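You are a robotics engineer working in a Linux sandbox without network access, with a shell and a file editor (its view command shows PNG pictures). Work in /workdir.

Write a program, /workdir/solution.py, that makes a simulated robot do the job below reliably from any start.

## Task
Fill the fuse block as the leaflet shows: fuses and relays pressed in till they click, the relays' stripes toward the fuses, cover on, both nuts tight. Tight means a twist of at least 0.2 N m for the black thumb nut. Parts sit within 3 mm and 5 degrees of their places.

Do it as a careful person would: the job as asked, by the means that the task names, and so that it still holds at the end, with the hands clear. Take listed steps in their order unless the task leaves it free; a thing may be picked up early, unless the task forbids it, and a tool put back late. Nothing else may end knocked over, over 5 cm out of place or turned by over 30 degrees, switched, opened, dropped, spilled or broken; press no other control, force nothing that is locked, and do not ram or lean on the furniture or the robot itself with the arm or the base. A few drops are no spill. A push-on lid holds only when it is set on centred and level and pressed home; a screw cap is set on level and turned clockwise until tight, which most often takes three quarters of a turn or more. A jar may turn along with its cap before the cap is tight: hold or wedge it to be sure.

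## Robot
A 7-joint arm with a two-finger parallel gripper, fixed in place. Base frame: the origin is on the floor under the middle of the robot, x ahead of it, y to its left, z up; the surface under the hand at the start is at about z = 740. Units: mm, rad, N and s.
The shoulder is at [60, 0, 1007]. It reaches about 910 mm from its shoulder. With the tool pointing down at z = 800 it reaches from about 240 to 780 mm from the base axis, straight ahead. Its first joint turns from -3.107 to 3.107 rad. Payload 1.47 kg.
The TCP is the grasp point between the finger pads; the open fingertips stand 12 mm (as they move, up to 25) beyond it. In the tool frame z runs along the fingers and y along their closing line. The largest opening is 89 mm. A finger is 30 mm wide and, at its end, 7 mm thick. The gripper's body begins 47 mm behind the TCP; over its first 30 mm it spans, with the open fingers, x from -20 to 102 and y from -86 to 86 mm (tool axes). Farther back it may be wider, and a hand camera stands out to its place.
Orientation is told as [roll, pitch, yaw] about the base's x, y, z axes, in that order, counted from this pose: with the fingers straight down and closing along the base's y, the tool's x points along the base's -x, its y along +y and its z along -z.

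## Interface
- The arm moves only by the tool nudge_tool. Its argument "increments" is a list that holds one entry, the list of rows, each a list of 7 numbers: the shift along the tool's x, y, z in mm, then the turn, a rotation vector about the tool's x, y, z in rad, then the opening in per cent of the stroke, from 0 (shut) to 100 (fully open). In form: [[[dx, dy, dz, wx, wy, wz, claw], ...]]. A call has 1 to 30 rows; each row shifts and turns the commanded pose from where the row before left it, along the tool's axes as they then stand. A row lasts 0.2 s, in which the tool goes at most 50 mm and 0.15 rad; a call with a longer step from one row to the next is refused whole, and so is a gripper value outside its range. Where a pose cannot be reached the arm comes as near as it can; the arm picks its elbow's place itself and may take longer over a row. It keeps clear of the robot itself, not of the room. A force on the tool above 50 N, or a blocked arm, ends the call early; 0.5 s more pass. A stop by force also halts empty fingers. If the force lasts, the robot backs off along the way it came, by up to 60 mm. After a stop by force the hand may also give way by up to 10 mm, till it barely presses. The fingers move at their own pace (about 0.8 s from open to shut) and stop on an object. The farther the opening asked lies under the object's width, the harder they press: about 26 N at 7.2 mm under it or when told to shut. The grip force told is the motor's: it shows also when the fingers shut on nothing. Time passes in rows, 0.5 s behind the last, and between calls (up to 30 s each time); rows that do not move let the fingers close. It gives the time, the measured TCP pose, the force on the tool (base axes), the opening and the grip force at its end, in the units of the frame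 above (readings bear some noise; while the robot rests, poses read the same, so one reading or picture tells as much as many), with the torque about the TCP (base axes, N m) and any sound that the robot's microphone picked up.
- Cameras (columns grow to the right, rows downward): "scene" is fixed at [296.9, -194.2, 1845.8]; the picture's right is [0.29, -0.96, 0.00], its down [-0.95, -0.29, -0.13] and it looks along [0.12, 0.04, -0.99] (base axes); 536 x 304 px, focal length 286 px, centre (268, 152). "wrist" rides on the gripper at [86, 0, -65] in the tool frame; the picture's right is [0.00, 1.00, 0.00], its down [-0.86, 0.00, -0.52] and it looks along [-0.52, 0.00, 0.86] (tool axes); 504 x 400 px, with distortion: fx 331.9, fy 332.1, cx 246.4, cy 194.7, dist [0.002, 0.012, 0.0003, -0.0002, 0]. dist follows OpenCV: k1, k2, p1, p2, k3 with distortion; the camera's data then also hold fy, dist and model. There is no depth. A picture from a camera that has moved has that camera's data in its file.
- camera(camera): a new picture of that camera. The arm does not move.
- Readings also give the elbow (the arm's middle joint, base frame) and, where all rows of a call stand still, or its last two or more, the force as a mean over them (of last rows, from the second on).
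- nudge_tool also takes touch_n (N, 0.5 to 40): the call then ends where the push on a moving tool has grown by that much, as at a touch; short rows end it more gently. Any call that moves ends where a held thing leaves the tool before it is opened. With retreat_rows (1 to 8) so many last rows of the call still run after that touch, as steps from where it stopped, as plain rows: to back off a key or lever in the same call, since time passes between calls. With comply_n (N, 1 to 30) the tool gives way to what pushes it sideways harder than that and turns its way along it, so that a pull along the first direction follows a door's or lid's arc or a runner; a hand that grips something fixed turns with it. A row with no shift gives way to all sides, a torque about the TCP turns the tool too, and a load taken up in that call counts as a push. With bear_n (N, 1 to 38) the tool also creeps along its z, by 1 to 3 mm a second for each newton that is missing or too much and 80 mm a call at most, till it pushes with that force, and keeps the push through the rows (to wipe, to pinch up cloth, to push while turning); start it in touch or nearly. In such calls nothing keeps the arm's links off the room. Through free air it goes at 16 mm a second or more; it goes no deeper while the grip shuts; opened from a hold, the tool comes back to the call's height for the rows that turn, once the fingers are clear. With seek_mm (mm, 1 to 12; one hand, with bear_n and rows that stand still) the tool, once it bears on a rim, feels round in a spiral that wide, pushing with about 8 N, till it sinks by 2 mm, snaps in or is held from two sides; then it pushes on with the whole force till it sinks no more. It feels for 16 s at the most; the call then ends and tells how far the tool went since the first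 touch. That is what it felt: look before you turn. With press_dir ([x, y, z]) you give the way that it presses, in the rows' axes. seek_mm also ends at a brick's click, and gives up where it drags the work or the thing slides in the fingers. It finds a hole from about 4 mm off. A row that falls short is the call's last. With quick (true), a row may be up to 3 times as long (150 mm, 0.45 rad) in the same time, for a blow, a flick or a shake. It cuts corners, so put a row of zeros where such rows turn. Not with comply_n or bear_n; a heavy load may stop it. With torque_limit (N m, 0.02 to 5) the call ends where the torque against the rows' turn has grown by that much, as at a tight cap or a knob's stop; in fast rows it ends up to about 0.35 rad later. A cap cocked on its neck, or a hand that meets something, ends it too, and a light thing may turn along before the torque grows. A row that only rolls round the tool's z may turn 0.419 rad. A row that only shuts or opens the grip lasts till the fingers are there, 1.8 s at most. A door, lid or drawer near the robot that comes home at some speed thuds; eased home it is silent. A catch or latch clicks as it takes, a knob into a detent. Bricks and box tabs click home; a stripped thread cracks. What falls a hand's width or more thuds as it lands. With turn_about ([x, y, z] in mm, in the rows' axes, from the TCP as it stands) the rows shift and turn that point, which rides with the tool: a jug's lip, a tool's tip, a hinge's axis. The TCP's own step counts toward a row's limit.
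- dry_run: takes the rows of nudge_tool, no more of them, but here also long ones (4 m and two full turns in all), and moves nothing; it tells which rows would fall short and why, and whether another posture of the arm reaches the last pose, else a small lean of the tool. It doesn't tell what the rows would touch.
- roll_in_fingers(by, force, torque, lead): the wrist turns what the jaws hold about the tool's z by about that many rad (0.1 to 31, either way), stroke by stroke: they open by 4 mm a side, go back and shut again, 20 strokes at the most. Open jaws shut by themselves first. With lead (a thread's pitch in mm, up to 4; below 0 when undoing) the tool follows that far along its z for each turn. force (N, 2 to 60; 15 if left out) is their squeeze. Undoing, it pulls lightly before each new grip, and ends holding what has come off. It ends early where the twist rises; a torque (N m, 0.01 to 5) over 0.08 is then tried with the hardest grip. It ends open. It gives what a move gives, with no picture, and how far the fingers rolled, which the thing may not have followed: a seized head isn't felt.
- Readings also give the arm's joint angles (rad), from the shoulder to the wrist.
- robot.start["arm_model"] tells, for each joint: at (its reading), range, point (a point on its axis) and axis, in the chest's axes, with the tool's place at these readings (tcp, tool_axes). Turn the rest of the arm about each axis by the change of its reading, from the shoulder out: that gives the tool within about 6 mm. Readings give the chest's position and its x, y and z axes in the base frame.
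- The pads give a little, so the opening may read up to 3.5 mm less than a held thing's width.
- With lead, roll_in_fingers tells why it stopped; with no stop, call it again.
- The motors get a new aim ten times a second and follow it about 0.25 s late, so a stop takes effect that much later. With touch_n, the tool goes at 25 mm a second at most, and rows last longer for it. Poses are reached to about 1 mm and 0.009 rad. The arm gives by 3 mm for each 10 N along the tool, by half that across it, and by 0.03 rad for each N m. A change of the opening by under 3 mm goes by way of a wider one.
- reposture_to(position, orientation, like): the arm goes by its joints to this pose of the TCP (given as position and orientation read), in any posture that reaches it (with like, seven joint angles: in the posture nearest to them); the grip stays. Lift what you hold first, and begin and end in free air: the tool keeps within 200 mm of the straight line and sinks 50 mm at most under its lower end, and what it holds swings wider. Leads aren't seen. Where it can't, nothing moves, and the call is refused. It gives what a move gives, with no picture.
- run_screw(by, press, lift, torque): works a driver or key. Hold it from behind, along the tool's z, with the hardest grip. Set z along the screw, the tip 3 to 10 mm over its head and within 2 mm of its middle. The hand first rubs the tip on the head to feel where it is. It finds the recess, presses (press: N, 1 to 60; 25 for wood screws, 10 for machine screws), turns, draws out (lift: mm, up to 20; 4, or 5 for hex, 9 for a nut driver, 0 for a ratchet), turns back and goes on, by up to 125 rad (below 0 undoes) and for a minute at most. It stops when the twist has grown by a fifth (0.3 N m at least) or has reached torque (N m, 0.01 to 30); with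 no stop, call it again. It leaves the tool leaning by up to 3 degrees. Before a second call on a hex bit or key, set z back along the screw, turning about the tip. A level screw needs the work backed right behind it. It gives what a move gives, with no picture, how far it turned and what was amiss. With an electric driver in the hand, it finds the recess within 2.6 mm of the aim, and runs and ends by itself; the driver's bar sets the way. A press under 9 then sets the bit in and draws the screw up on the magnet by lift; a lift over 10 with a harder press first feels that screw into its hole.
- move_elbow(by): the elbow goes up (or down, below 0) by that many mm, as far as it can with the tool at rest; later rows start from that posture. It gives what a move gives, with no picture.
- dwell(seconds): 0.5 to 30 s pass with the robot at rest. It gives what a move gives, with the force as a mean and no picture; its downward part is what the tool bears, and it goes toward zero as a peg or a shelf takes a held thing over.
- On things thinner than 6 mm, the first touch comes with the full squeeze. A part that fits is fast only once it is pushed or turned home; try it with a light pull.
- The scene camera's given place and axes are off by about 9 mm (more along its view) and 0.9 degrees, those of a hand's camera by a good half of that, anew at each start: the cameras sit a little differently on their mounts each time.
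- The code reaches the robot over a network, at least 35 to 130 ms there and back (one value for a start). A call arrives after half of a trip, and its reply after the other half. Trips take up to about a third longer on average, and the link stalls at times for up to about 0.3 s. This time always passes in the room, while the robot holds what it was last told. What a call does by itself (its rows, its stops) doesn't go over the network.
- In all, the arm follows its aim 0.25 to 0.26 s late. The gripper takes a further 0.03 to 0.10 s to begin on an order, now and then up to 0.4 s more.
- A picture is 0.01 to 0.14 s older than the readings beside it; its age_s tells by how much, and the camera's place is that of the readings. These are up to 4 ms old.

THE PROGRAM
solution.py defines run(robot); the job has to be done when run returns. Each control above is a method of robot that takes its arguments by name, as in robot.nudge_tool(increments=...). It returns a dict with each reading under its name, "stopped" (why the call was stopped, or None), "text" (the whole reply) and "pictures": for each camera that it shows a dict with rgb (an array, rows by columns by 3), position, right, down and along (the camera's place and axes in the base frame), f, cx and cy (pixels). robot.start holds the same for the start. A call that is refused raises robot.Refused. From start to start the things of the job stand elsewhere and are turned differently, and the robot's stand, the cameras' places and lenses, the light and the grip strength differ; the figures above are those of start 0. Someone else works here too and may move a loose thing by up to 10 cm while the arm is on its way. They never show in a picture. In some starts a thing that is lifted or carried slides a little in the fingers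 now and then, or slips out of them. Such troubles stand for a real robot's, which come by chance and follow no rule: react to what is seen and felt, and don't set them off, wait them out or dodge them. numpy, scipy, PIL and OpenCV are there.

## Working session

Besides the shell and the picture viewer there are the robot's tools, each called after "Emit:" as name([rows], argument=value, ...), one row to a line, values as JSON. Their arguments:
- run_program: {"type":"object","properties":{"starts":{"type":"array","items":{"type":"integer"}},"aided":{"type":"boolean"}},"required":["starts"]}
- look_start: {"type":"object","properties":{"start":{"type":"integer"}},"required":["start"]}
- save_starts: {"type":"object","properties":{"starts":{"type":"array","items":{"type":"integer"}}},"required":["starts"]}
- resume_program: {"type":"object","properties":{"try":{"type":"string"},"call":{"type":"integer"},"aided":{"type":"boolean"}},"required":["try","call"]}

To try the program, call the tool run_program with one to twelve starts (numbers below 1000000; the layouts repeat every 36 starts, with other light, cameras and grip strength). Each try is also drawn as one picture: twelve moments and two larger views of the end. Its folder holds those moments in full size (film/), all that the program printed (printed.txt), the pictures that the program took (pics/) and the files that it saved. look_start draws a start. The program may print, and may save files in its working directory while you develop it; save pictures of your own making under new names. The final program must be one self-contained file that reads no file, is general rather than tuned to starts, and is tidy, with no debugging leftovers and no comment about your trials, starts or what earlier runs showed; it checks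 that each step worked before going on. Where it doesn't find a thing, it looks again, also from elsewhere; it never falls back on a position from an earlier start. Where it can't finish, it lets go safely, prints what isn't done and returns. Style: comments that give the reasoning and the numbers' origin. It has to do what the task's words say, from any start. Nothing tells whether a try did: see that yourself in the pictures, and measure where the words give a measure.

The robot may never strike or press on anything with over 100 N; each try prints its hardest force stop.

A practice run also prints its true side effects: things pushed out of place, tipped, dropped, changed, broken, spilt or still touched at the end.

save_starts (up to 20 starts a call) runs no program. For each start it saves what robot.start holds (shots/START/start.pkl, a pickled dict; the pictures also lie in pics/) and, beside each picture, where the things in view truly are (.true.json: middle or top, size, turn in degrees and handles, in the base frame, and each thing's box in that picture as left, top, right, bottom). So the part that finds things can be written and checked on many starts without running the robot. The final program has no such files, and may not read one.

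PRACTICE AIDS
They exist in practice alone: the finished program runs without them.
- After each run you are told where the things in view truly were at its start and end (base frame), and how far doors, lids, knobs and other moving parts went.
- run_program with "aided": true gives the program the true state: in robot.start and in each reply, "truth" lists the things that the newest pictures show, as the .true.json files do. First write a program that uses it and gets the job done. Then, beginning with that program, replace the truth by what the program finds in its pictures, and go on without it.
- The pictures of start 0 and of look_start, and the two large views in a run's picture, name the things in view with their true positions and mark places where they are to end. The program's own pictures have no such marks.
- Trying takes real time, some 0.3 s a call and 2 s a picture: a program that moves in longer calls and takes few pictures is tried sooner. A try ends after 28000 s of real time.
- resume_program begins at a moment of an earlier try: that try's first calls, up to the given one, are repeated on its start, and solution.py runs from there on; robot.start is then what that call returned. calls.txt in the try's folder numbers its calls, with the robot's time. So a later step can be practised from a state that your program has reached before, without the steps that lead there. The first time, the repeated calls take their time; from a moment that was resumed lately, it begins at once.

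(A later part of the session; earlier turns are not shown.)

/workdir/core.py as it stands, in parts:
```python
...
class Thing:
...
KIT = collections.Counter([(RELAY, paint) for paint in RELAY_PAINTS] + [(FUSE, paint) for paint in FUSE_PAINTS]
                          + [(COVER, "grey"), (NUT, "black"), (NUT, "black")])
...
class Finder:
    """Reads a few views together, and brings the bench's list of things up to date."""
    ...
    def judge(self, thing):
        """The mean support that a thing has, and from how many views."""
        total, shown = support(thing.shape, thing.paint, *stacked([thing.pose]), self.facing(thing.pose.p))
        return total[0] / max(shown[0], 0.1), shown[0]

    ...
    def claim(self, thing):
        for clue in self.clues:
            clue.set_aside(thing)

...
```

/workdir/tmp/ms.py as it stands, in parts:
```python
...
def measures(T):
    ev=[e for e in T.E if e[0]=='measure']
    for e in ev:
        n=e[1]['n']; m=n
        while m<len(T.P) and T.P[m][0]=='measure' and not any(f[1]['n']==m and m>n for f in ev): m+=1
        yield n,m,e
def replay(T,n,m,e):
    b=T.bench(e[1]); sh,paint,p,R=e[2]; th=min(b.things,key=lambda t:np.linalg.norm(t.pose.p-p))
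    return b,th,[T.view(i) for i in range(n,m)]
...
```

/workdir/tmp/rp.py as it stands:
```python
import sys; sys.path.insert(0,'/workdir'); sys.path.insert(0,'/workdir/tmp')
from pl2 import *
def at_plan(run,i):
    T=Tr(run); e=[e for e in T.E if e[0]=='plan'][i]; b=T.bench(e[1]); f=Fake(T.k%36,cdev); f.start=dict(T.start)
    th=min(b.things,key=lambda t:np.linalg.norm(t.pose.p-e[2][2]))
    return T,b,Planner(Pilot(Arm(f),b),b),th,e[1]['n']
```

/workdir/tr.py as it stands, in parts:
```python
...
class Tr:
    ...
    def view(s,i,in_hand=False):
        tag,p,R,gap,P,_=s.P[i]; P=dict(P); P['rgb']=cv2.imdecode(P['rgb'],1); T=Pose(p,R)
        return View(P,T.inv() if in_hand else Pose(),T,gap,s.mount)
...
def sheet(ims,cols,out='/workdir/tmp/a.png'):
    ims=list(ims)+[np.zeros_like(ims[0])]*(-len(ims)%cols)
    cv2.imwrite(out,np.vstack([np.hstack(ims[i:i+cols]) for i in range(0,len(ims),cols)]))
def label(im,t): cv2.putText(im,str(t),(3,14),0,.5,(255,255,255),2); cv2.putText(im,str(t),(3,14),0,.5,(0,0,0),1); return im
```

Emit:
run_program(starts=[72,74,76,77,78,79,80,81,65,67,68,69], aided=true)

```text
start 72: the program ran to its end; ended at 682 s after 467 calls; force stops 0; side effects: none; picture: runs/032_start72/film.png
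truly, at the start (base frame, mm): clear cover middle [622.0, 191.0, 763.0], turned -58.0 degrees; black relay middle [367.0, -161.0, 760.0], turned -112.0 degrees; blue relay middle [440.0, -515.0, 754.0], turned -49.0 degrees; black relay middle [421.0, -327.0, 754.0], turned -92.0 degrees; white relay middle [374.0, -296.0, 760.0], turned 109.0 degrees; green blade fuse middle [673.0, -154.0, 744.0], turned 65.0 degrees; yellow blade fuse middle [350.0, -357.0, 744.0], turned 171.0 degrees; red blade fuse middle [717.0, -352.0, 744.0], turned -82.0 degrees; orange blade fuse middle [735.0, -297.0, 744.0], turned 24.0 degrees; blue blade fuse middle [471.0, -268.0, 744.0], turned 32.0 degrees; yellow blade fuse middle [673.0, -454.0, 744.0], turned 86.0 degrees; orange blade fuse middle [496.0, -172.0, 749.0], turned 0.0 degrees; green blade fuse middle [661.0, -228.0, 744.0], turned 147.0 degrees; black thumb nut middle [402.0, -81.0, 747.0], turned -126.0 degrees; black thumb nut middle [397.0, 77.0, 747.0], turned -104.0 degrees
truly, at the end (base frame, mm): clear cover middle [622.0, 191.0, 763.0], turned -58.0 degrees; black relay middle [597.0, -57.0, 782.0], turned -90.0 degrees; blue relay middle [597.0, -99.0, 782.0], turned -90.0 degrees; black relay middle [421.0, -327.0, 754.0], turned -92.0 degrees; white relay middle [597.0, -142.0, 781.0], turned -90.0 degrees; green blade fuse middle [673.0, -154.0, 744.0], turned 65.0 degrees; yellow blade fuse middle [350.0, -357.0, 744.0], turned 171.0 degrees; red blade fuse middle [717.0, -352.0, 744.0], turned -82.0 degrees; orange blade fuse middle [735.0, -297.0, 744.0], turned 24.0 degrees; blue blade fuse middle [471.0, -268.0, 744.0], turned 32.0 degrees; yellow blade fuse middle [673.0, -454.0, 744.0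], turned 86.0 degrees; orange blade fuse middle [496.0, -172.0, 749.0], turned 0.0 degrees; green blade fuse middle [661.0, -228.0, 744.0], turned 147.0 degrees; black thumb nut middle [402.0, -81.0, 747.0], turned -126.0 degrees; black thumb nut middle [397.0, 77.0, 747.0], turned -104.0 degrees
Stopped: relay K4 could not be fitted.
Not done: relay K4, fuse F1, fuse F2, fuse F3, fuse F4, fuse F5, fuse F6, fuse F7, fuse F8, the cover, the first nut, the second nut

start 74: the program ran to its end; ended at 2015 s after 1316 calls; force stops 0; side effects: none; picture: runs/032_start74/film.png
truly, at the start (base frame, mm): clear cover middle [359.0, 661.0, 763.0], turned -50.0 degrees; black relay middle [516.0, 153.0, 760.0], turned 110.0 degrees; blue relay middle [861.0, 353.0, 760.0], turned -1.0 degrees; black relay middle [622.0, 78.0, 760.0], turned 11.0 degrees; white relay middle [627.0, 481.0, 760.0], turned 101.0 degrees; green blade fuse middle [494.0, 258.0, 744.0], turned 109.0 degrees; yellow blade fuse middle [660.0, 360.0, 751.0], turned 135.0 degrees; red blade fuse middle [565.0, 278.0, 749.0], turned -158.0 degrees; orange blade fuse middle [653.0, 223.0, 762.0], turned 134.0 degrees; blue blade fuse middle [445.0, 131.0, 744.0], turned 139.0 degrees; yellow blade fuse middle [771.0, 349.0, 744.0], turned -67.0 degrees; orange blade fuse middle [567.0, 239.0, 744.0], turned -146.0 degrees; green blade fuse middle [613.0, 152.0, 744.0], turned 152.0 degrees; black thumb nut middle [428.0, 335.0, 747.0], turned -17.0 degrees; black thumb nut middle [241.0, 626.0, 747.0], turned -122.0 degrees
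truly, at the end (base frame, mm): clear cover middle [523.0, 426.0, 805.0], turned -45.0 degrees; black relay middle [498.0, 488.0, 783.0], turned -45.0 degrees; blue relay middle [527.0, 458.0, 782.0], turned -45.0 degrees; black relay middle [557.0, 429.0, 782.0], turned -45.0 degrees; white relay middle [587.0, 399.0, 782.0], turned -45.0 degrees; green blade fuse middle [454.0, 455.0, 779.0], turned 135.0 degrees; yellow blade fuse middle [469.0, 441.0, 778.0], turned 135.0 degrees; red blade fuse middle [483.0, 427.0, 778.0], turned -45.0 degrees; orange blade fuse middle [540.0, 370.0, 778.0], turned 135.0 degrees; blue blade fuse middle [511.0, 399.0, 778.0], turned 135.0 degrees; yellow blade fuse middle [526.0, 385.0, 778.0], turned 135.0 degrees; orange blade fuse middle [497.0, 413.0, 779.0], turned -45.0 degrees; green blade fuse middle [554.0, 356.0, 778.0], turned 135.0 degrees; black thumb nut middle [455.0, 492.0, 817.0], turned -45.0 degrees; black thumb nut middle [591.0, 357.0, 817.0], turned -175.0 degrees
the cover: it slipped out of the fingers
the cover: it slipped out of the fingers
All parts clicked, the cover is on and both nuts are tight.

start 76: the program ran to its end; ended at 2055 s after 1189 calls; force stops 0; side effects: none; picture: runs/032_start76/film.png
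truly, at the start (base frame, mm): clear cover middle [644.0, 351.0, 763.0], turned 167.0 degrees; black relay middle [468.0, -396.0, 760.0], turned 38.0 degrees; blue relay middle [602.0, -496.0, 760.0], turned -86.0 degrees; black relay middle [496.0, -95.0, 760.0], turned -19.0 degrees; white relay middle [417.0, -101.0, 760.0], turned 107.0 degrees; green blade fuse middle [711.0, -347.0, 744.0], turned -10.0 degrees; yellow blade fuse middle [740.0, -82.0, 744.0], turned -62.0 degrees; red blade fuse middle [500.0, -446.0, 744.0], turned 0.0 degrees; orange blade fuse middle [595.0, -445.0, 744.0], turned 1.0 degrees; blue blade fuse middle [384.0, -160.0, 744.0], turned -15.0 degrees; yellow blade fuse middle [738.0, -282.0, 744.0], turned -15.0 degrees; orange blade fuse middle [813.0, -410.0, 744.0], turned -25.0 degrees; green blade fuse middle [478.0, 15.0, 744.0], turned 116.0 degrees; black thumb nut middle [522.0, 111.0, 747.0], turned -91.0 degrees; black thumb nut middle [715.0, 123.0, 747.0], turned 76.0 degrees
truly, at the end (base frame, mm): clear cover middle [621.0, -20.0, 805.0], turned 90.0 degrees; black relay middle [647.0, -41.0, 782.0], turned -90.0 degrees; blue relay middle [647.0, 1.0, 782.0], turned -90.0 degrees; black relay middle [647.0, 43.0, 782.0], turned -90.0 degrees; white relay middle [647.0, -83.0, 782.0], turned -90.0 degrees; green blade fuse middle [594.0, -90.0, 778.0], turned 90.0 degrees; yellow blade fuse middle [593.0, 30.0, 778.0], turned 90.0 degrees; red blade fuse middle [594.0, 10.0, 778.0], turned 90.0 degrees; orange blade fuse middle [594.0, -10.0, 778.0], turned 90.0 degrees; blue blade fuse middle [594.0, -30.0, 778.0], turned 90.0 degrees; yellow blade fuse middle [593.0, -50.0, 778.0], turned 90.0 degrees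; orange blade fuse middle [594.0, -70.0, 778.0], turned 90.0 degrees; green blade fuse middle [593.0, 50.0, 779.0], turned 90.0 degrees; black thumb nut middle [620.0, 76.0, 817.0], turned -141.0 degrees; black thumb nut middle [620.0, -116.0, 817.0], turned 15.0 degrees
All parts clicked, the cover is on and both nuts are tight.

start 77: the program ran to its end; ended at 1897 s after 1131 calls; force stops 0; side effects: none; picture: runs/032_start77/film.png
truly, at the start (base frame, mm): clear cover middle [407.0, 176.0, 763.0], turned 3.0 degrees; black relay middle [485.0, -111.0, 760.0], turned -117.0 degrees; blue relay middle [523.0, -382.0, 760.0], turned 1.0 degrees; black relay middle [719.0, -199.0, 760.0], turned -67.0 degrees; white relay middle [769.0, -355.0, 760.0], turned -20.0 degrees; green blade fuse middle [557.0, -192.0, 753.0], turned 0.0 degrees; yellow blade fuse middle [385.0, -176.0, 744.0], turned 87.0 degrees; red blade fuse middle [424.0, -259.0, 744.0], turned -134.0 degrees; orange blade fuse middle [686.0, -210.0, 747.0], turned 128.0 degrees; blue blade fuse middle [600.0, -518.0, 744.0], turned -56.0 degrees; yellow blade fuse middle [717.0, -41.0, 744.0], turned -162.0 degrees; orange blade fuse middle [723.0, -498.0, 744.0], turned -17.0 degrees; green blade fuse middle [743.0, -145.0, 744.0], turned -85.0 degrees; black thumb nut middle [431.0, -131.0, 747.0], turned -5.0 degrees; black thumb nut middle [457.0, 49.0, 747.0], turned -41.0 degrees
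truly, at the end (base frame, mm): clear cover middle [620.0, -69.0, 805.0], turned -90.0 degrees; black relay middle [647.0, -7.0, 782.0], turned -90.0 degrees; blue relay middle [647.0, -49.0, 782.0], turned -90.0 degrees; black relay middle [647.0, -91.0, 782.0], turned -90.0 degrees; white relay middle [647.0, -133.0, 782.0], turned -90.0 degrees; green blade fuse middle [593.0, 0.0, 778.0], turned 90.0 degrees; yellow blade fuse middle [593.0, -100.0, 778.0], turned 90.0 degrees; red blade fuse middle [593.0, -40.0, 778.0], turned 90.0 degrees; orange blade fuse middle [594.0, -60.0, 778.0], turned 90.0 degrees; blue blade fuse middle [593.0, -80.0, 779.0], turned 90.0 degrees; yellow blade fuse middle [594.0, -20.0, 778.0], turned 90.0 degrees; orange blade fuse middle [594.0, -120.0, 778.0], turned 90.0 degrees; green blade fuse middle [594.0, -140.0, 778.0], turned 90.0 degrees; black thumb nut middle [620.0, 26.0, 817.0], turned -2.0 degrees; black thumb nut middle [620.0, -166.0, 817.0], turned -77.0 degrees
All parts clicked, the cover is on and both nuts are tight.

start 78: the program ran to its end; ended at 1822 s after 1116 calls; force stops 0; side effects: none; picture: runs/032_start78/film.png
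truly, at the start (base frame, mm): clear cover middle [648.0, 323.0, 763.0], turned -109.0 degrees; black relay middle [457.0, -93.0, 760.0], turned -177.0 degrees; blue relay middle [459.0, -215.0, 760.0], turned 141.0 degrees; black relay middle [691.0, -64.0, 760.0], turned -29.0 degrees; white relay middle [741.0, -262.0, 760.0], turned -50.0 degrees; green blade fuse middle [692.0, -186.0, 744.0], turned 34.0 degrees; yellow blade fuse middle [507.0, -458.0, 744.0], turned -125.0 degrees; red blade fuse middle [506.0, -393.0, 744.0], turned 121.0 degrees; orange blade fuse middle [430.0, 14.0, 744.0], turned 56.0 degrees; blue blade fuse middle [393.0, -202.0, 744.0], turned 7.0 degrees; yellow blade fuse middle [728.0, -379.0, 744.0], turned -165.0 degrees; orange blade fuse middle [472.0, 65.0, 744.0], turned 97.0 degrees; green blade fuse middle [676.0, 71.0, 744.0], turned 34.0 degrees; black thumb nut middle [420.0, 152.0, 747.0], turned 146.0 degrees; black thumb nut middle [424.0, 306.0, 747.0], turned 153.0 degrees
truly, at the end (base frame, mm): clear cover middle [571.0, 30.0, 805.0], turned -90.0 degrees; black relay middle [597.0, 9.0, 782.0], turned -90.0 degrees; blue relay middle [597.0, 51.0, 782.0], turned -90.0 degrees; black relay middle [597.0, 93.0, 782.0], turned -90.0 degrees; white relay middle [597.0, -33.0, 782.0], turned -90.0 degrees; green blade fuse middle [543.0, -40.0, 779.0], turned 90.0 degrees; yellow blade fuse middle [544.0, 0.0, 778.0], turned 90.0 degrees; red blade fuse middle [544.0, 60.0, 778.0], turned 90.0 degrees; orange blade fuse middle [544.0, -20.0, 778.0], turned 90.0 degrees; blue blade fuse middle [544.0, 20.0, 778.0], turned 90.0 degrees; yellow blade fuse middle [544.0, 80.0, 778.0], turned 90.0 degrees; orange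 blade fuse middle [544.0, 40.0, 778.0], turned -90.0 degrees; green blade fuse middle [544.0, 100.0, 778.0], turned 90.0 degrees; black thumb nut middle [570.0, 126.0, 817.0], turned 81.0 degrees; black thumb nut middle [570.0, -66.0, 817.0], turned 81.0 degrees
All parts clicked, the cover is on and both nuts are tight.

start 79: the program ran to its end; ended at 1853 s after 1103 calls; force stops 0; side effects: none; picture: runs/032_start79/film.png
truly, at the start (base frame, mm): clear cover middle [676.0, -251.0, 763.0], turned 45.0 degrees; black relay middle [167.0, -602.0, 760.0], turned -48.0 degrees; blue relay middle [510.0, -601.0, 760.0], turned 2.0 degrees; black relay middle [403.0, -305.0, 760.0], turned 27.0 degrees; white relay middle [589.0, -546.0, 760.0], turned 68.0 degrees; green blade fuse middle [420.0, -664.0, 744.0], turned -44.0 degrees; yellow blade fuse middle [213.0, -456.0, 744.0], turned -147.0 degrees; red blade fuse middle [382.0, -710.0, 744.0], turned -71.0 degrees; orange blade fuse middle [481.0, -548.0, 765.0], turned 139.0 degrees; blue blade fuse middle [415.0, -580.0, 748.0], turned 45.0 degrees; yellow blade fuse middle [470.0, -636.0, 744.0], turned 47.0 degrees; orange blade fuse middle [243.0, -558.0, 744.0], turned 108.0 degrees; green blade fuse middle [123.0, -655.0, 744.0], turned 121.0 degrees; black thumb nut middle [399.0, -187.0, 747.0], turned 108.0 degrees; black thumb nut middle [504.0, -262.0, 747.0], turned -50.0 degrees
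truly, at the end (base frame, mm): clear cover middle [495.0, -452.0, 805.0], turned -135.0 degrees; black relay middle [499.0, -487.0, 782.0], turned -135.0 degrees; blue relay middle [529.0, -457.0, 782.0], turned -135.0 degrees; black relay middle [559.0, -427.0, 782.0], turned -135.0 degrees; white relay middle [470.0, -516.0, 782.0], turned -135.0 degrees; green blade fuse middle [525.0, -384.0, 778.0], turned 45.0 degrees; yellow blade fuse middle [455.0, -455.0, 778.0], turned 45.0 degrees; red blade fuse middle [498.0, -412.0, 779.0], turned 45.0 degrees; orange blade fuse middle [483.0, -427.0, 778.0], turned 45.0 degrees; blue blade fuse middle [469.0, -441.0, 779.0], turned 45.0 degrees; yellow blade fuse middle [512.0, -398.0, 779.0], turned 45.0 degrees; orange blade fuse middle [441.0, -469.0, 778.0], turned 45.0 degrees; green blade fuse middle [427.0, -483.0, 778.0], turned 45.0 degrees; black thumb nut middle [427.0, -520.0, 817.0], turned 55.0 degrees; black thumb nut middle [563.0, -385.0, 817.0], turned -89.0 degrees
fuse F1: the arm was held up on its way
All parts clicked, the cover is on and both nuts are tight.

start 80: the program ran to its end; ended at 2111 s after 1225 calls; force stops 0; side effects: none; picture: runs/032_start80/film.png
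truly, at the start (base frame, mm): clear cover middle [648.0, 235.0, 763.0], turned 90.0 degrees; black relay middle [434.0, -433.0, 760.0], turned 139.0 degrees; blue relay middle [361.0, -171.0, 760.0], turned -23.0 degrees; black relay middle [446.0, -129.0, 760.0], turned -132.0 degrees; white relay middle [665.0, -412.0, 754.0], turned -109.0 degrees; green blade fuse middle [305.0, -110.0, 744.0], turned -8.0 degrees; yellow blade fuse middle [608.0, -214.0, 749.0], turned 90.0 degrees; red blade fuse middle [602.0, -485.0, 744.0], turned 40.0 degrees; orange blade fuse middle [470.0, -375.0, 744.0], turned -90.0 degrees; blue blade fuse middle [717.0, -382.0, 744.0], turned -63.0 degrees; yellow blade fuse middle [425.0, -227.0, 744.0], turned 111.0 degrees; orange blade fuse middle [680.0, -112.0, 744.0], turned -34.0 degrees; green blade fuse middle [420.0, -494.0, 744.0], turned -153.0 degrees; black thumb nut middle [397.0, -1.0, 747.0], turned -71.0 degrees; black thumb nut middle [525.0, 118.0, 747.0], turned -20.0 degrees
truly, at the end (base frame, mm): clear cover middle [570.0, -71.0, 805.0], turned -90.0 degrees; black relay middle [597.0, -91.0, 782.0], turned -90.0 degrees; blue relay middle [597.0, -49.0, 782.0], turned -90.0 degrees; black relay middle [597.0, -7.0, 782.0], turned -90.0 degrees; white relay middle [597.0, -133.0, 782.0], turned -90.0 degrees; green blade fuse middle [543.0, 0.0, 778.0], turned 90.0 degrees; yellow blade fuse middle [543.0, -20.0, 778.0], turned 90.0 degrees; red blade fuse middle [543.0, -40.0, 779.0], turned 90.0 degrees; orange blade fuse middle [543.0, -120.0, 779.0], turned 90.0 degrees; blue blade fuse middle [544.0, -80.0, 778.0], turned 90.0 degrees; yellow blade fuse middle [543.0, -100.0, 779.0], turned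 90.0 degrees; orange blade fuse middle [544.0, -60.0, 778.0], turned 90.0 degrees; green blade fuse middle [544.0, -140.0, 778.0], turned 90.0 degrees; black thumb nut middle [570.0, 26.0, 817.0], turned -94.0 degrees; black thumb nut middle [570.0, -166.0, 817.0], turned -54.0 degrees
fuse F5: something is in the hand's way
All parts clicked, the cover is on and both nuts are tight.

start 81: the program ran to its end; ended at 1867 s after 1105 calls; force stops 0; side effects: none; picture: runs/032_start81/film.png
truly, at the start (base frame, mm): clear cover middle [587.0, 175.0, 763.0], turned 177.0 degrees; black relay middle [522.0, -95.0, 760.0], turned 144.0 degrees; blue relay middle [512.0, -501.0, 760.0], turned 94.0 degrees; black relay middle [490.0, -310.0, 754.0], turned -138.0 degrees; white relay middle [735.0, -216.0, 754.0], turned 73.0 degrees; green blade fuse middle [386.0, -391.0, 744.0], turned -73.0 degrees; yellow blade fuse middle [510.0, -193.0, 744.0], turned 37.0 degrees; red blade fuse middle [562.0, -527.0, 744.0], turned 174.0 degrees; orange blade fuse middle [404.0, -325.0, 744.0], turned -163.0 degrees; blue blade fuse middle [448.0, -188.0, 744.0], turned 137.0 degrees; yellow blade fuse middle [694.0, -282.0, 744.0], turned -118.0 degrees; orange blade fuse middle [707.0, -354.0, 744.0], turned -153.0 degrees; green blade fuse middle [644.0, -506.0, 744.0], turned -167.0 degrees; black thumb nut middle [463.0, -125.0, 747.0], turned 32.0 degrees; black thumb nut middle [605.0, 293.0, 747.0], turned -99.0 degrees
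truly, at the end (base frame, mm): clear cover middle [621.0, -70.0, 805.0], turned 90.0 degrees; black relay middle [647.0, -7.0, 782.0], turned -90.0 degrees; blue relay middle [647.0, -49.0, 782.0], turned -90.0 degrees; black relay middle [647.0, -91.0, 782.0], turned -90.0 degrees; white relay middle [647.0, -133.0, 782.0], turned -90.0 degrees; green blade fuse middle [593.0, 0.0, 778.0], turned 90.0 degrees; yellow blade fuse middle [594.0, -20.0, 778.0], turned 90.0 degrees; red blade fuse middle [594.0, -40.0, 778.0], turned 90.0 degrees; orange blade fuse middle [593.0, -120.0, 778.0], turned 90.0 degrees; blue blade fuse middle [593.0, -80.0, 779.0], turned 90.0 degrees; yellow blade fuse middle [594.0, -100.0, 778.0], turned 90.0 degrees; orange blade fuse middle [593.0, -60.0, 778.0], turned 90.0 degrees; green blade fuse middle [593.0, -140.0, 779.0], turned 90.0 degrees; black thumb nut middle [620.0, 26.0, 817.0], turned 17.0 degrees; black thumb nut middle [620.0, -166.0, 817.0], turned -157.0 degrees
All parts clicked, the cover is on and both nuts are tight.

start 65: the program ran to its end; ended at 2017 s after 1233 calls; force stops 0; side effects: none; picture: runs/032_start65/film.png
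truly, at the start (base frame, mm): clear cover middle [654.0, 404.0, 763.0], turned -89.0 degrees; black relay middle [483.0, -350.0, 760.0], turned -68.0 degrees; blue relay middle [713.0, -61.0, 760.0], turned 85.0 degrees; black relay middle [510.0, 8.0, 760.0], turned -43.0 degrees; white relay middle [550.0, -339.0, 760.0], turned -119.0 degrees; green blade fuse middle [437.0, 115.0, 744.0], turned 132.0 degrees; yellow blade fuse middle [749.0, -135.0, 744.0], turned -47.0 degrees; red blade fuse middle [791.0, -293.0, 744.0], turned 63.0 degrees; orange blade fuse middle [494.0, 89.0, 744.0], turned 36.0 degrees; blue blade fuse middle [409.0, -115.0, 744.0], turned 24.0 degrees; yellow blade fuse middle [768.0, -221.0, 744.0], turned 48.0 degrees; orange blade fuse middle [537.0, 89.0, 744.0], turned -9.0 degrees; green blade fuse middle [442.0, -46.0, 744.0], turned 67.0 degrees; black thumb nut middle [464.0, 197.0, 747.0], turned -30.0 degrees; black thumb nut middle [445.0, 260.0, 747.0], turned -67.0 degrees
truly, at the end (base frame, mm): clear cover middle [620.0, 80.0, 805.0], turned -90.0 degrees; black relay middle [647.0, 59.0, 782.0], turned -90.0 degrees; blue relay middle [647.0, 101.0, 782.0], turned -90.0 degrees; black relay middle [647.0, 143.0, 782.0], turned -90.0 degrees; white relay middle [647.0, 17.0, 782.0], turned -90.0 degrees; green blade fuse middle [593.0, 150.0, 779.0], turned 90.0 degrees; yellow blade fuse middle [594.0, 130.0, 778.0], turned 90.0 degrees; red blade fuse middle [594.0, 110.0, 778.0], turned 90.0 degrees; orange blade fuse middle [593.0, 30.0, 778.0], turned 90.0 degrees; blue blade fuse middle [594.0, 70.0, 778.0], turned 90.0 degrees; yellow blade fuse middle [594.0, 50.0, 778.0], turned 90.0 degrees; orange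 blade fuse middle [593.0, 90.0, 779.0], turned 90.0 degrees; green blade fuse middle [594.0, 10.0, 778.0], turned 90.0 degrees; black thumb nut middle [620.0, 176.0, 817.0], turned -99.0 degrees; black thumb nut middle [620.0, -16.0, 817.0], turned -134.0 degrees
fuse F7: the fuse does not go into the holder
All parts clicked, the cover is on and both nuts are tight.

start 67: the program ran to its end; ended at 1973 s after 1095 calls; force stops 0; side effects: none; picture: runs/032_start67/film.png
truly, at the start (base frame, mm): clear cover middle [529.0, 495.0, 763.0], turned 92.0 degrees; black relay middle [676.0, 159.0, 760.0], turned -138.0 degrees; blue relay middle [713.0, -292.0, 760.0], turned -49.0 degrees; black relay middle [379.0, -80.0, 760.0], turned -168.0 degrees; white relay middle [614.0, -18.0, 760.0], turned 79.0 degrees; green blade fuse middle [464.0, 45.0, 744.0], turned 63.0 degrees; yellow blade fuse middle [479.0, 130.0, 744.0], turned -131.0 degrees; red blade fuse middle [693.0, -50.0, 744.0], turned 125.0 degrees; orange blade fuse middle [411.0, 113.0, 744.0], turned 170.0 degrees; blue blade fuse middle [728.0, -170.0, 744.0], turned -75.0 degrees; yellow blade fuse middle [361.0, -19.0, 744.0], turned 26.0 degrees; orange blade fuse middle [369.0, -137.0, 744.0], turned -152.0 degrees; green blade fuse middle [440.0, -25.0, 744.0], turned -167.0 degrees; black thumb nut middle [468.0, 286.0, 747.0], turned -26.0 degrees; black thumb nut middle [552.0, 320.0, 747.0], turned 4.0 degrees
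truly, at the end (base frame, mm): clear cover middle [569.0, 131.0, 805.0], turned 90.0 degrees; black relay middle [597.0, 193.0, 782.0], turned -90.0 degrees; blue relay middle [597.0, 151.0, 782.0], turned -90.0 degrees; black relay middle [597.0, 109.0, 782.0], turned -90.0 degrees; white relay middle [597.0, 67.0, 782.0], turned -90.0 degrees; green blade fuse middle [543.0, 200.0, 779.0], turned 90.0 degrees; yellow blade fuse middle [544.0, 180.0, 778.0], turned -90.0 degrees; red blade fuse middle [544.0, 160.0, 778.0], turned 90.0 degrees; orange blade fuse middle [544.0, 140.0, 778.0], turned -90.0 degrees; blue blade fuse middle [543.0, 120.0, 779.0], turned 90.0 degrees; yellow blade fuse middle [544.0, 100.0, 778.0], turned 90.0 degrees; orange blade fuse middle [544.0, 80.0, 778.0], turned -90.0 degrees; green blade fuse middle [544.0, 60.0, 778.0], turned 90.0 degrees; black thumb nut middle [570.0, 226.0, 817.0], turned -35.0 degrees; black thumb nut middle [570.0, 34.0, 817.0], turned -64.0 degrees
All parts clicked, the cover is on and both nuts are tight.

start 68: the program ran to its end; ended at 1775 s after 1073 calls; force stops 0; side effects: none; picture: runs/032_start68/film.png
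truly, at the start (base frame, mm): clear cover middle [626.0, 318.0, 763.0], turned 16.0 degrees; black relay middle [368.0, -301.0, 760.0], turned 166.0 degrees; blue relay middle [571.0, -514.0, 760.0], turned 127.0 degrees; black relay middle [469.0, -501.0, 760.0], turned -130.0 degrees; white relay middle [363.0, -157.0, 760.0], turned 168.0 degrees; green blade fuse middle [379.0, -81.0, 744.0], turned -61.0 degrees; yellow blade fuse middle [652.0, -216.0, 744.0], turned -114.0 degrees; red blade fuse middle [739.0, -433.0, 744.0], turned -11.0 degrees; orange blade fuse middle [633.0, -379.0, 744.0], turned 75.0 degrees; blue blade fuse middle [352.0, -386.0, 744.0], turned 147.0 degrees; yellow blade fuse middle [460.0, -163.0, 744.0], turned -86.0 degrees; orange blade fuse middle [655.0, -501.0, 744.0], turned 16.0 degrees; green blade fuse middle [386.0, -241.0, 744.0], turned -95.0 degrees; black thumb nut middle [413.0, -1.0, 747.0], turned -115.0 degrees; black thumb nut middle [415.0, 187.0, 747.0], turned -121.0 degrees
truly, at the end (base frame, mm): clear cover middle [570.0, -70.0, 805.0], turned -90.0 degrees; black relay middle [597.0, -7.0, 782.0], turned -90.0 degrees; blue relay middle [597.0, -49.0, 782.0], turned -90.0 degrees; black relay middle [597.0, -91.0, 782.0], turned -90.0 degrees; white relay middle [597.0, -133.0, 782.0], turned -90.0 degrees; green blade fuse middle [543.0, 0.0, 778.0], turned 90.0 degrees; yellow blade fuse middle [544.0, -100.0, 778.0], turned 90.0 degrees; red blade fuse middle [544.0, -40.0, 779.0], turned 90.0 degrees; orange blade fuse middle [544.0, -60.0, 778.0], turned 90.0 degrees; blue blade fuse middle [543.0, -80.0, 779.0], turned 90.0 degrees; yellow blade fuse middle [544.0, -20.0, 778.0], turned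 90.0 degrees; orange blade fuse middle [544.0, -120.0, 778.0], turned 90.0 degrees; green blade fuse middle [543.0, -140.0, 779.0], turned 90.0 degrees; black thumb nut middle [570.0, 26.0, 817.0], turned -153.0 degrees; black thumb nut middle [570.0, -166.0, 817.0], turned -174.0 degrees
relay K2: the blue relay is no longer where it was
All parts clicked, the cover is on and both nuts are tight.

start 69: the program ran to its end; ended at 1883 s after 1075 calls; force stops 0; side effects: none; picture: runs/032_start69/film.png
truly, at the start (base frame, mm): clear cover middle [642.0, 371.0, 763.0], turned 72.0 degrees; black relay middle [417.0, -371.0, 760.0], turned -135.0 degrees; blue relay middle [457.0, -86.0, 760.0], turned 74.0 degrees; black relay middle [637.0, -286.0, 760.0], turned 50.0 degrees; white relay middle [481.0, -363.0, 760.0], turned 14.0 degrees; green blade fuse middle [476.0, 62.0, 744.0], turned 65.0 degrees; yellow blade fuse middle [698.0, -12.0, 744.0], turned -131.0 degrees; red blade fuse middle [362.0, -211.0, 744.0], turned -57.0 degrees; orange blade fuse middle [435.0, -432.0, 744.0], turned 115.0 degrees; blue blade fuse middle [698.0, -250.0, 744.0], turned 104.0 degrees; yellow blade fuse middle [690.0, 124.0, 744.0], turned 136.0 degrees; orange blade fuse middle [678.0, -72.0, 744.0], turned 82.0 degrees; green blade fuse middle [582.0, -368.0, 744.0], turned -124.0 degrees; black thumb nut middle [441.0, -29.0, 747.0], turned -164.0 degrees; black thumb nut middle [468.0, 183.0, 747.0], turned -122.0 degrees
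truly, at the end (base frame, mm): clear cover middle [571.0, 30.0, 805.0], turned 90.0 degrees; black relay middle [597.0, 9.0, 782.0], turned -90.0 degrees; blue relay middle [597.0, 51.0, 782.0], turned -90.0 degrees; black relay middle [597.0, 93.0, 782.0], turned -90.0 degrees; white relay middle [597.0, -33.0, 782.0], turned -90.0 degrees; green blade fuse middle [544.0, 100.0, 778.0], turned 90.0 degrees; yellow blade fuse middle [543.0, 80.0, 778.0], turned 90.0 degrees; red blade fuse middle [544.0, 60.0, 778.0], turned 90.0 degrees; orange blade fuse middle [543.0, -20.0, 778.0], turned 90.0 degrees; blue blade fuse middle [543.0, 20.0, 778.0], turned 90.0 degrees; yellow blade fuse middle [544.0, 0.0, 778.0], turned 90.0 degrees; orange blade fuse middle [543.0, 40.0, 778.0], turned 90.0 degrees; green blade fuse middle [544.0, -40.0, 778.0], turned 90.0 degrees; black thumb nut middle [570.0, 126.0, 817.0], turned 152.0 degrees; black thumb nut middle [570.0, -66.0, 817.0], turned -166.0 degrees
All parts clicked, the cover is on and both nuts are tight.
```

```bash
cd /workdir && cut -c1-190 runs/032_start72/trace.txt | grep -vE "touch|seek|hold #" | head -70
```

```text
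 216 survey {'white relay': -1}
 216 == relay K1 t=100
 292  measure #23+2 black relay [ 366.4 -161.4  766.9] d [-0.2 -0.2  0. ] zax 1.00 g0.91 {'white relay': -1}
 293  plan place w28 0>0 A560 c0.1 [596.1 -57.5 788.4]
 300   pick #26 hover 1.01/1.00 e [-0.2  0.3  0.1] gap 28.0 true-held [ 0.6 -1.4 -0.9] tilt 0
 325 == relay K2 t=189
 330  measure #28+2 blue relay [ 433.9 -518.7  754.3] d [-0.8 -0.8  0. ] zax -0.00 g0.85 {'white relay': -1}
 330  plan table w28 52>-38 A492 c0.8 [ 354.7 -462.2  766.9]
 341   pick #31 hover 0.74/1.00 e [0.2 0.1 0.6] gap 28.0 true-held [ 1.3 -0.4  1.3] tilt 90
 358  measure #33+2 blue relay [ 353.9 -462.2  766.9] d [-0.8 -0.   0. ] zax 1.00 g0.86 {'white relay': -1}
 359  plan place w28 0>0 A560 c0.3 [596.1 -99.5 788.4]
 366   pick #36 hover 0.96/1.00 e [-0.6 -0.2  0.2] gap 27.9 true-held [-1.1 -0.2 -0.9] tilt 0
 389 == relay K3 t=294
 393  measure #38+2 black relay [ 372.8 -296.4  766.9] d [-0.3 -0.2  0. ] zax 1.00 g0.91 {'white relay': -1}
 394  plan place w28 0>0 A560 c0.3 [ 596.1 -141.5  788.4]
 400   pick #41 hover 0.44/1.00 e [ 0.5 -0.1  0.3] gap 27.9 true-held [-1.  -0.7 -0.9] tilt 1
 420 == relay K4 t=345
 462 survey {'white relay': -1}
 490 survey {'white relay': -1}
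 502 search [ 569.1 -120.4  782.3] {'white relay': -1}
 528 survey {'white relay': -1}
 591 survey {'white relay': -1}
 610 search [ 569.1 -120.4  782.3] {'white relay': -1}
 641 survey {'white relay': -1}
 665 survey {'white relay': -1}
 678 search [ 569.1 -120.4  782.3] {'white relay': -1}
 678   TROUBLE relay K4 could not be fitted
 678   recover gap 88.8 [476.3 -28.7 939.4]
 682 end t=682 pics 116
```

```bash
cd /workdir && for k in 74 76 77 78 79 80 81 65 67 68 69; do echo "--- $k"; grep -E "SLID|TROUBLE|CUT|LOST|heard|survey|search|shove|rough|SWING|NONE" runs/032_start$k/trace.txt | cut -c1-170; done
```

```text
--- 74
 181 survey 
 321  plan table w39 rough 45>45 A41 c2.0 [608.  -30.5 766.9]
 552  plan table w34 rough -27>-12 A18 c2.7 [574.   48.7 744.7]
 683   hold #94 SLID [0.  0.1 2.8] true-held [ 0.7 -0.5 -0.8] tilt 0
 804   hold #109 SLID [-0.   0.1  8.3] true-held [ 2.6 -1.4 -2. ] tilt 1
 878  plan table w34 rough 25>25 A17 c2.8 [506.1 207.1 744.7]
1044   TROUBLE it slipped out of the fingers
1062   TROUBLE it slipped out of the fingers
--- 76
 136 survey 
 959  plan table w34 rough -25>-25 A17 c2.9 [ 446.8 -346.6  744.9]
1211     CUT n: row 1 (row 1: joint 7 at its end (1 is at the shoulder); short by 1.0 mm and 0.122 rad)
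--- 77
 184 survey 
 317   hold #32 SLID [0.  0.2 2.5] true-held [ 0.  -0.7 -2.6] tilt 0
 629  plan table w34 rough 13>0 A34 c1.8 [ 445.2 -317.1  744.8]
--- 78
 187 survey 
--- 79
 194 survey 
 277   hold #29 SLID [0.  0.1 6.8] true-held [-2.4  0.2 -1.5] tilt 1
 447  plan table w34 rough -38>-38 A13 c3.4 [ 317.2 -406.   745.2]
 454     CUT n: row 4 (row 4: the arm is stretched; short by 2.0 mm and 0.052 rad)
 454   TROUBLE the arm was held up on its way
 466  plan table w34 rough 38>38 A13 c3.6 [ 317.2 -406.   745.2]
 542  plan table w34 rough 12>12 A20 c2.5 [ 317.2 -406.   745.2]
 884   hold #133 SLID [0.  0.1 4.5] true-held [ 0.6 -1.1 -0.7] tilt 0
 933   hold #143 SLID [0.  0.1 2.8] true-held [ 1.2 -0.9 -0.1] tilt 0
--- 80
 193 survey 
 406  plan shove -43 [-0.4  0.9  0. ] 60.00000000000001 
 438   hold #44 SLID [0.  0.  4.6] true-held [ 0.3 -0.9 -1. ] tilt 90
 854   hold #115 SLID [  0.   -0.1 -14.1] true-held [ 0.3 -0.6 17.6] tilt 94
 856   TROUBLE something is in the hand's way
 860   TROUBLE something is in the hand's way
 868  plan table w34 rough -25>-25 A17 c2.9 [ 373.  -332.3  744.9]
 907   hold #123 SLID [0.  0.  1.7] true-held [-1.5 -0.1 -0.1] tilt 2
 988   hold #138 SLID [0.  0.  1.7] true-held [-1.1 -0.5 -0.4] tilt 0
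1005  plan table w34 rough 0>0 A36 c1.6 [ 397.  -380.3  744.9]
1063   hold #151 SLID [0.  0.  4.6] true-held [-0.2 -0.6 -1.1] tilt 1
--- 81
 187 survey 
 400  plan table w46 rough -12>-12 A21 c2.5 [ 318.5 -484.7  754.6]
--- 65
 190 survey 
 224  measure #23+3 black relay LOST [510.6   6.4 767.1] {'black relay': -1}
 276 search [510.6   6.4 767.1] 
 593  plan table w34 rough 25>25 A17 c2.8 [ 454.  -311.5  744.9]
 944  plan table w34 rough 0>0 A36 c1.6 [358.3 320.5 744.9]
 987   TROUBLE the fuse does not go into the holder
--- 67
 141 survey 
 785  plan table w34 rough 0>0 A36 c2.2 [ 403.  -267.2  745. ]
--- 68
 145 survey 
 204   TROUBLE the blue relay is no longer where it was
 228  plan table w41 rough 12>12 A68 c1.1 [ 308.  -491.3  754.5]
 674   hold #103 SLID [0.  0.1 3.3] true-held [ 0.9 -0.8 -0.4] tilt 0
 795   hold #118 SLID [0.  0.  2.2] true-held [-1.7 -0.   0.4] tilt 1
 853  plan table w34 rough 25>25 A17 c2.9 [ 396.  -435.3  744.9]
--- 69
 182 survey 
```

```bash
cd /workdir && cat > tmp/d72.py <<'E'
from rp import *
T=Tr('032_start72')
ims=[label(T.view(i).rgb[...,::-1].copy(),i) for i in (38,39,40,23)]
sheet(ims,2)
for e in T.E:
    if e[0]=='survey':
        for t in e[1]['things']: print(t[0],t[1],t[2].round(0),t[3][2].round(2),t[4])
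        print(e[1]['gain']); break
E
cd tmp && python d72.py; cat det2.py; cat ms.py
```

```text
relay black [ 367. -161.  767.] [0. 0. 1.] False
relay black [ 373. -296.  767.] [0. 0. 1.] False
relay blue [ 435. -518.  754.] [-0. -1. -0.] False
fuse green [ 675. -150.  745.] [ 0. -1.  0.] False
fuse green [ 656. -226.  745.] [ 0.  1. -0.] False
fuse yellow [ 673. -449.  745.] [-0. -1. -0.] False
fuse yellow [ 343. -356.  745.] [ 0. -1.  0.] False
fuse red [ 718. -358.  745.] [-0. -1. -0.] False
fuse orange [ 740. -295.  745.] [ 0. -1. -0.] False
fuse orange [ 496. -178.  750.] [-0.29 -0.95  0.06] False
fuse blue [ 475. -265.  745.] [ 0. -1.  0.] False
cover grey [621. 191. 777.] [0. 0. 1.] False
nut black [396.  77. 750.] [0. 0. 1.] False
nut black [401. -82. 750.] [0. 0. 1.] False
[1.   0.98 0.94]
# re-runs the first survey's detection of traced runs
from pl2 import *
import time
for run in sys.argv[1:]:
    T=Tr(run.split('/')[-1]); e=[e for e in T.E if e[0]=='survey'][0]; n=e[1]['n']; b=T.bench(e[1]); b.things=[]
    vs=[T.view(i) for i in range(n) if T.P[i][0]=='survey' or i>=[p[0] for p in T.P].index('survey')-10]; t0=time.time()
    F=Finder(vs,b); B=b.fixtures[BLOCK]; F.update(B((-60,-50,0)),(290,580)); F=Finder(vs,b)
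    weak=['%s %.2f %.2f'%(t,t.grade,F.judge(t)[0]) for t in b.things if t.grade+.5*F.judge(t)[0]<1.05]
    print(run[-7:],len(b.things),detect(b,T),weak,round(time.time()-t0),flush=True)
import sys; sys.path.insert(0,'/workdir')
from tr import *
def measures(T):
    ev=[e for e in T.E if e[0]=='measure']
    for e in ev:
        n=e[1]['n']; m=n
        while m<len(T.P) and T.P[m][0]=='measure' and not any(f[1]['n']==m and m>n for f in ev): m+=1
        yield n,m,e
def replay(T,n,m,e):
    b=T.bench(e[1]); sh,paint,p,R=e[2]; th=min(b.things,key=lambda t:np.linalg.norm(t.pose.p-p))
    return b,th,[T.view(i) for i in range(n,m)]
if __name__=='__main__':
    T=Tr(sys.argv[1]); ims=[]
    for n,m,e in measures(T):
        if n in eval(sys.argv[2]):
            b,th,vs=replay(T,n,m,e); F=Finder(vs,b); print(n,m,th,'judge',F.judge(th))
            t=Thing(*th.kind,th.pose); F.sharpen(t,F.facing(t.pose.p)); print('  sharpened',t.pose.p-th.pose.p,t.pose.R[2],t.grade,F.judge(t))
            ims+=[label(draw(v,t.shape,t.pose,230,70),n+i) for i,v in enumerate(vs)]
    sheet(ims,min(len(ims),6))
```

View /workdir/tmp/a.png

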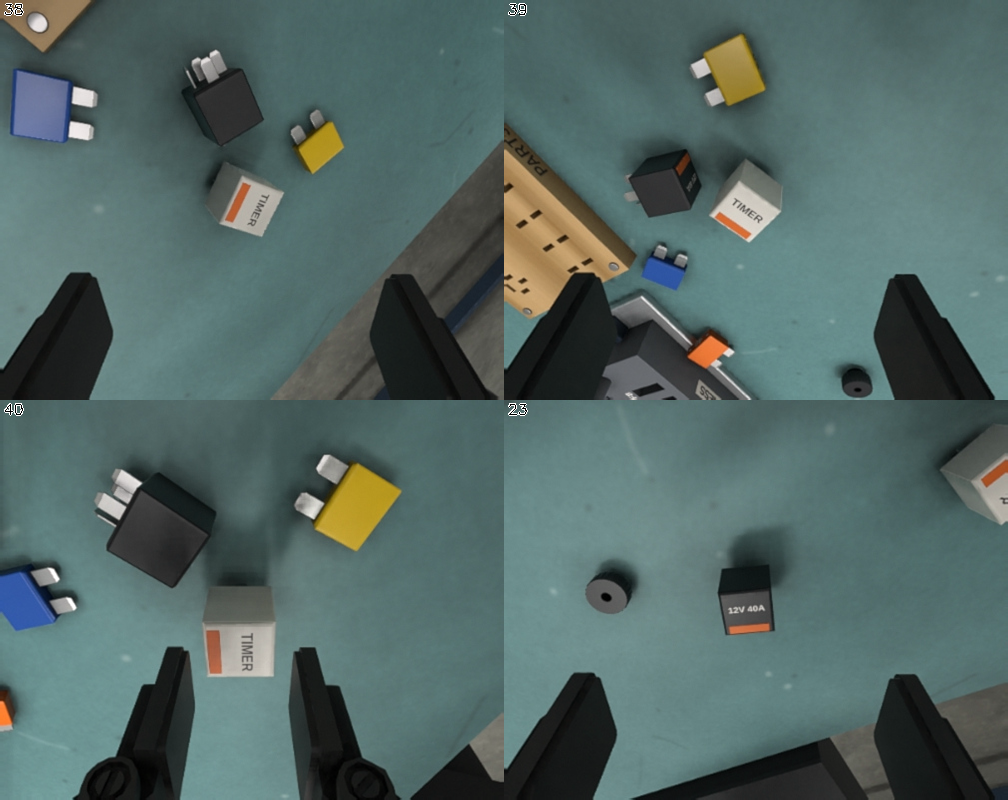

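```bash
cd /workdir && ls runs | tr '\n' ' ' && cat > tmp/paintm.py <<'E'
from ms import *
import glob
np.set_printoptions(suppress=True,precision=2,linewidth=200)
rows=[]
for run in sys.argv[1:]:
    T=Tr(run.split('/')[-1])
    for n,m,e in measures(T):
        if e[2][0] not in('relay','fuse') or m-n<2: continue
        b,th,vs=replay(T,n,m,e); F=Finder(vs,b)
        for t in b.things:
            if t is not th: F.claim(t)
        sc={p:F.judge(Thing(th.shape,p,th.pose))[0] for s,p in KIT if s is th.shape}
        own=sc.pop(th.paint); riv=max(sc,key=sc.get)
        rows.append((str(th),riv,own,sc[riv],run[-7:],n))
import collections
by=collections.defaultdict(list)
for r in rows: by[r[0]].append(r)
for k,v in by.items():
    v.sort(key=lambda r:r[2]-r[3]); print(k,len(v),'med own %.2f'%np.median([r[2] for r in v]),['%s %.2f/%.2f %s#%d'%r[1:] for r in v[:4]])
E
cd tmp && time python paintm.py ../runs/03[02]_start* ../runs/029_start*
```

```text
002_start1 004_start0 005_start0 006_start0 007_start0 008_start0 009_start0 010_start0 011_start0 012_start0 013_start0 014_start0 015_start14 015_start2 015_start35 015_start7 016_start0 016_start2 017_start0 017_start2 018_start0 018_start14 018_start15 018_start16 018_start26 018_start30 018_start34 018_start35 018_start4 018_start7 019_start0 020_start0 021_start37 021_start39 021_start41 021_start42 021_start44 021_start45 021_start46 021_start47 021_start48 021_start49 021_start53 021_start54 022_start39 023_start16 023_start48 024_start14 024_start37 025_start14 025_start37 026_start55 026_start56 027_start57 028_start58 029_start59 029_start60 029_start61 030_start52 030_start63 030_start64 030_start73 030_start84 030_start86 031_start64 032_start65 032_start67 032_start68 032_start69 032_start72 032_start74 032_start76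 032_start77 032_start78 032_start79 032_start80 032_start81 black relay 50 med own 0.84 ['white 0.42/1.17 start72#38', 'white -0.56/-0.92 start65#23', 'white 0.63/0.15 start73#38', 'white 0.70/0.13 start61#33']
blue relay 32 med own 1.00 ['black -1.42/-1.40 start84#31', 'black -1.37/-1.38 start68#31', 'black -0.56/-0.98 start86#28', 'black 0.90/-0.30 start77#28']
white relay 30 med own 1.13 ['black -1.14/-1.12 start80#40', 'black 0.72/0.22 start81#46', 'black 0.77/0.24 start86#50', 'black 0.65/0.12 start81#43']
green fuse 95 med own 0.93 ['yellow -0.61/-1.25 start73#48', 'yellow 0.32/-0.43 start76#53', 'yellow 0.29/-0.47 start59#141', 'yellow 0.29/-0.47 start74#138']
yellow fuse 104 med own 0.99 ['orange 0.53/-0.64 start59#116', 'orange 0.62/-0.57 start74#75', 'orange -0.13/-1.35 start73#129', 'orange 0.64/-0.60 start74#123']
red fuse 55 med own 0.88 ['green -1.49/-1.49 start52#75', 'green -1.48/-1.48 start73#82', 'green -1.50/-1.50 start73#91', 'orange 0.34/-0.39 start69#78']
orange fuse 107 med own 1.04 ['green -0.87/-1.52 start86#131', 'green 0.53/-0.62 start74#100', 'red 0.51/-0.66 start81#131', 'red 0.56/-0.65 start79#99']
blue fuse 50 med own 0.79 ['green -1.25/-1.26 start84#104', 'green -1.08/-1.39 start52#107', 'green 0.12/-0.42 start65#113', 'green 0.21/-0.42 start59#106']
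real	3m13.390s
user	3m13.354s
sys	0m1.768s
```

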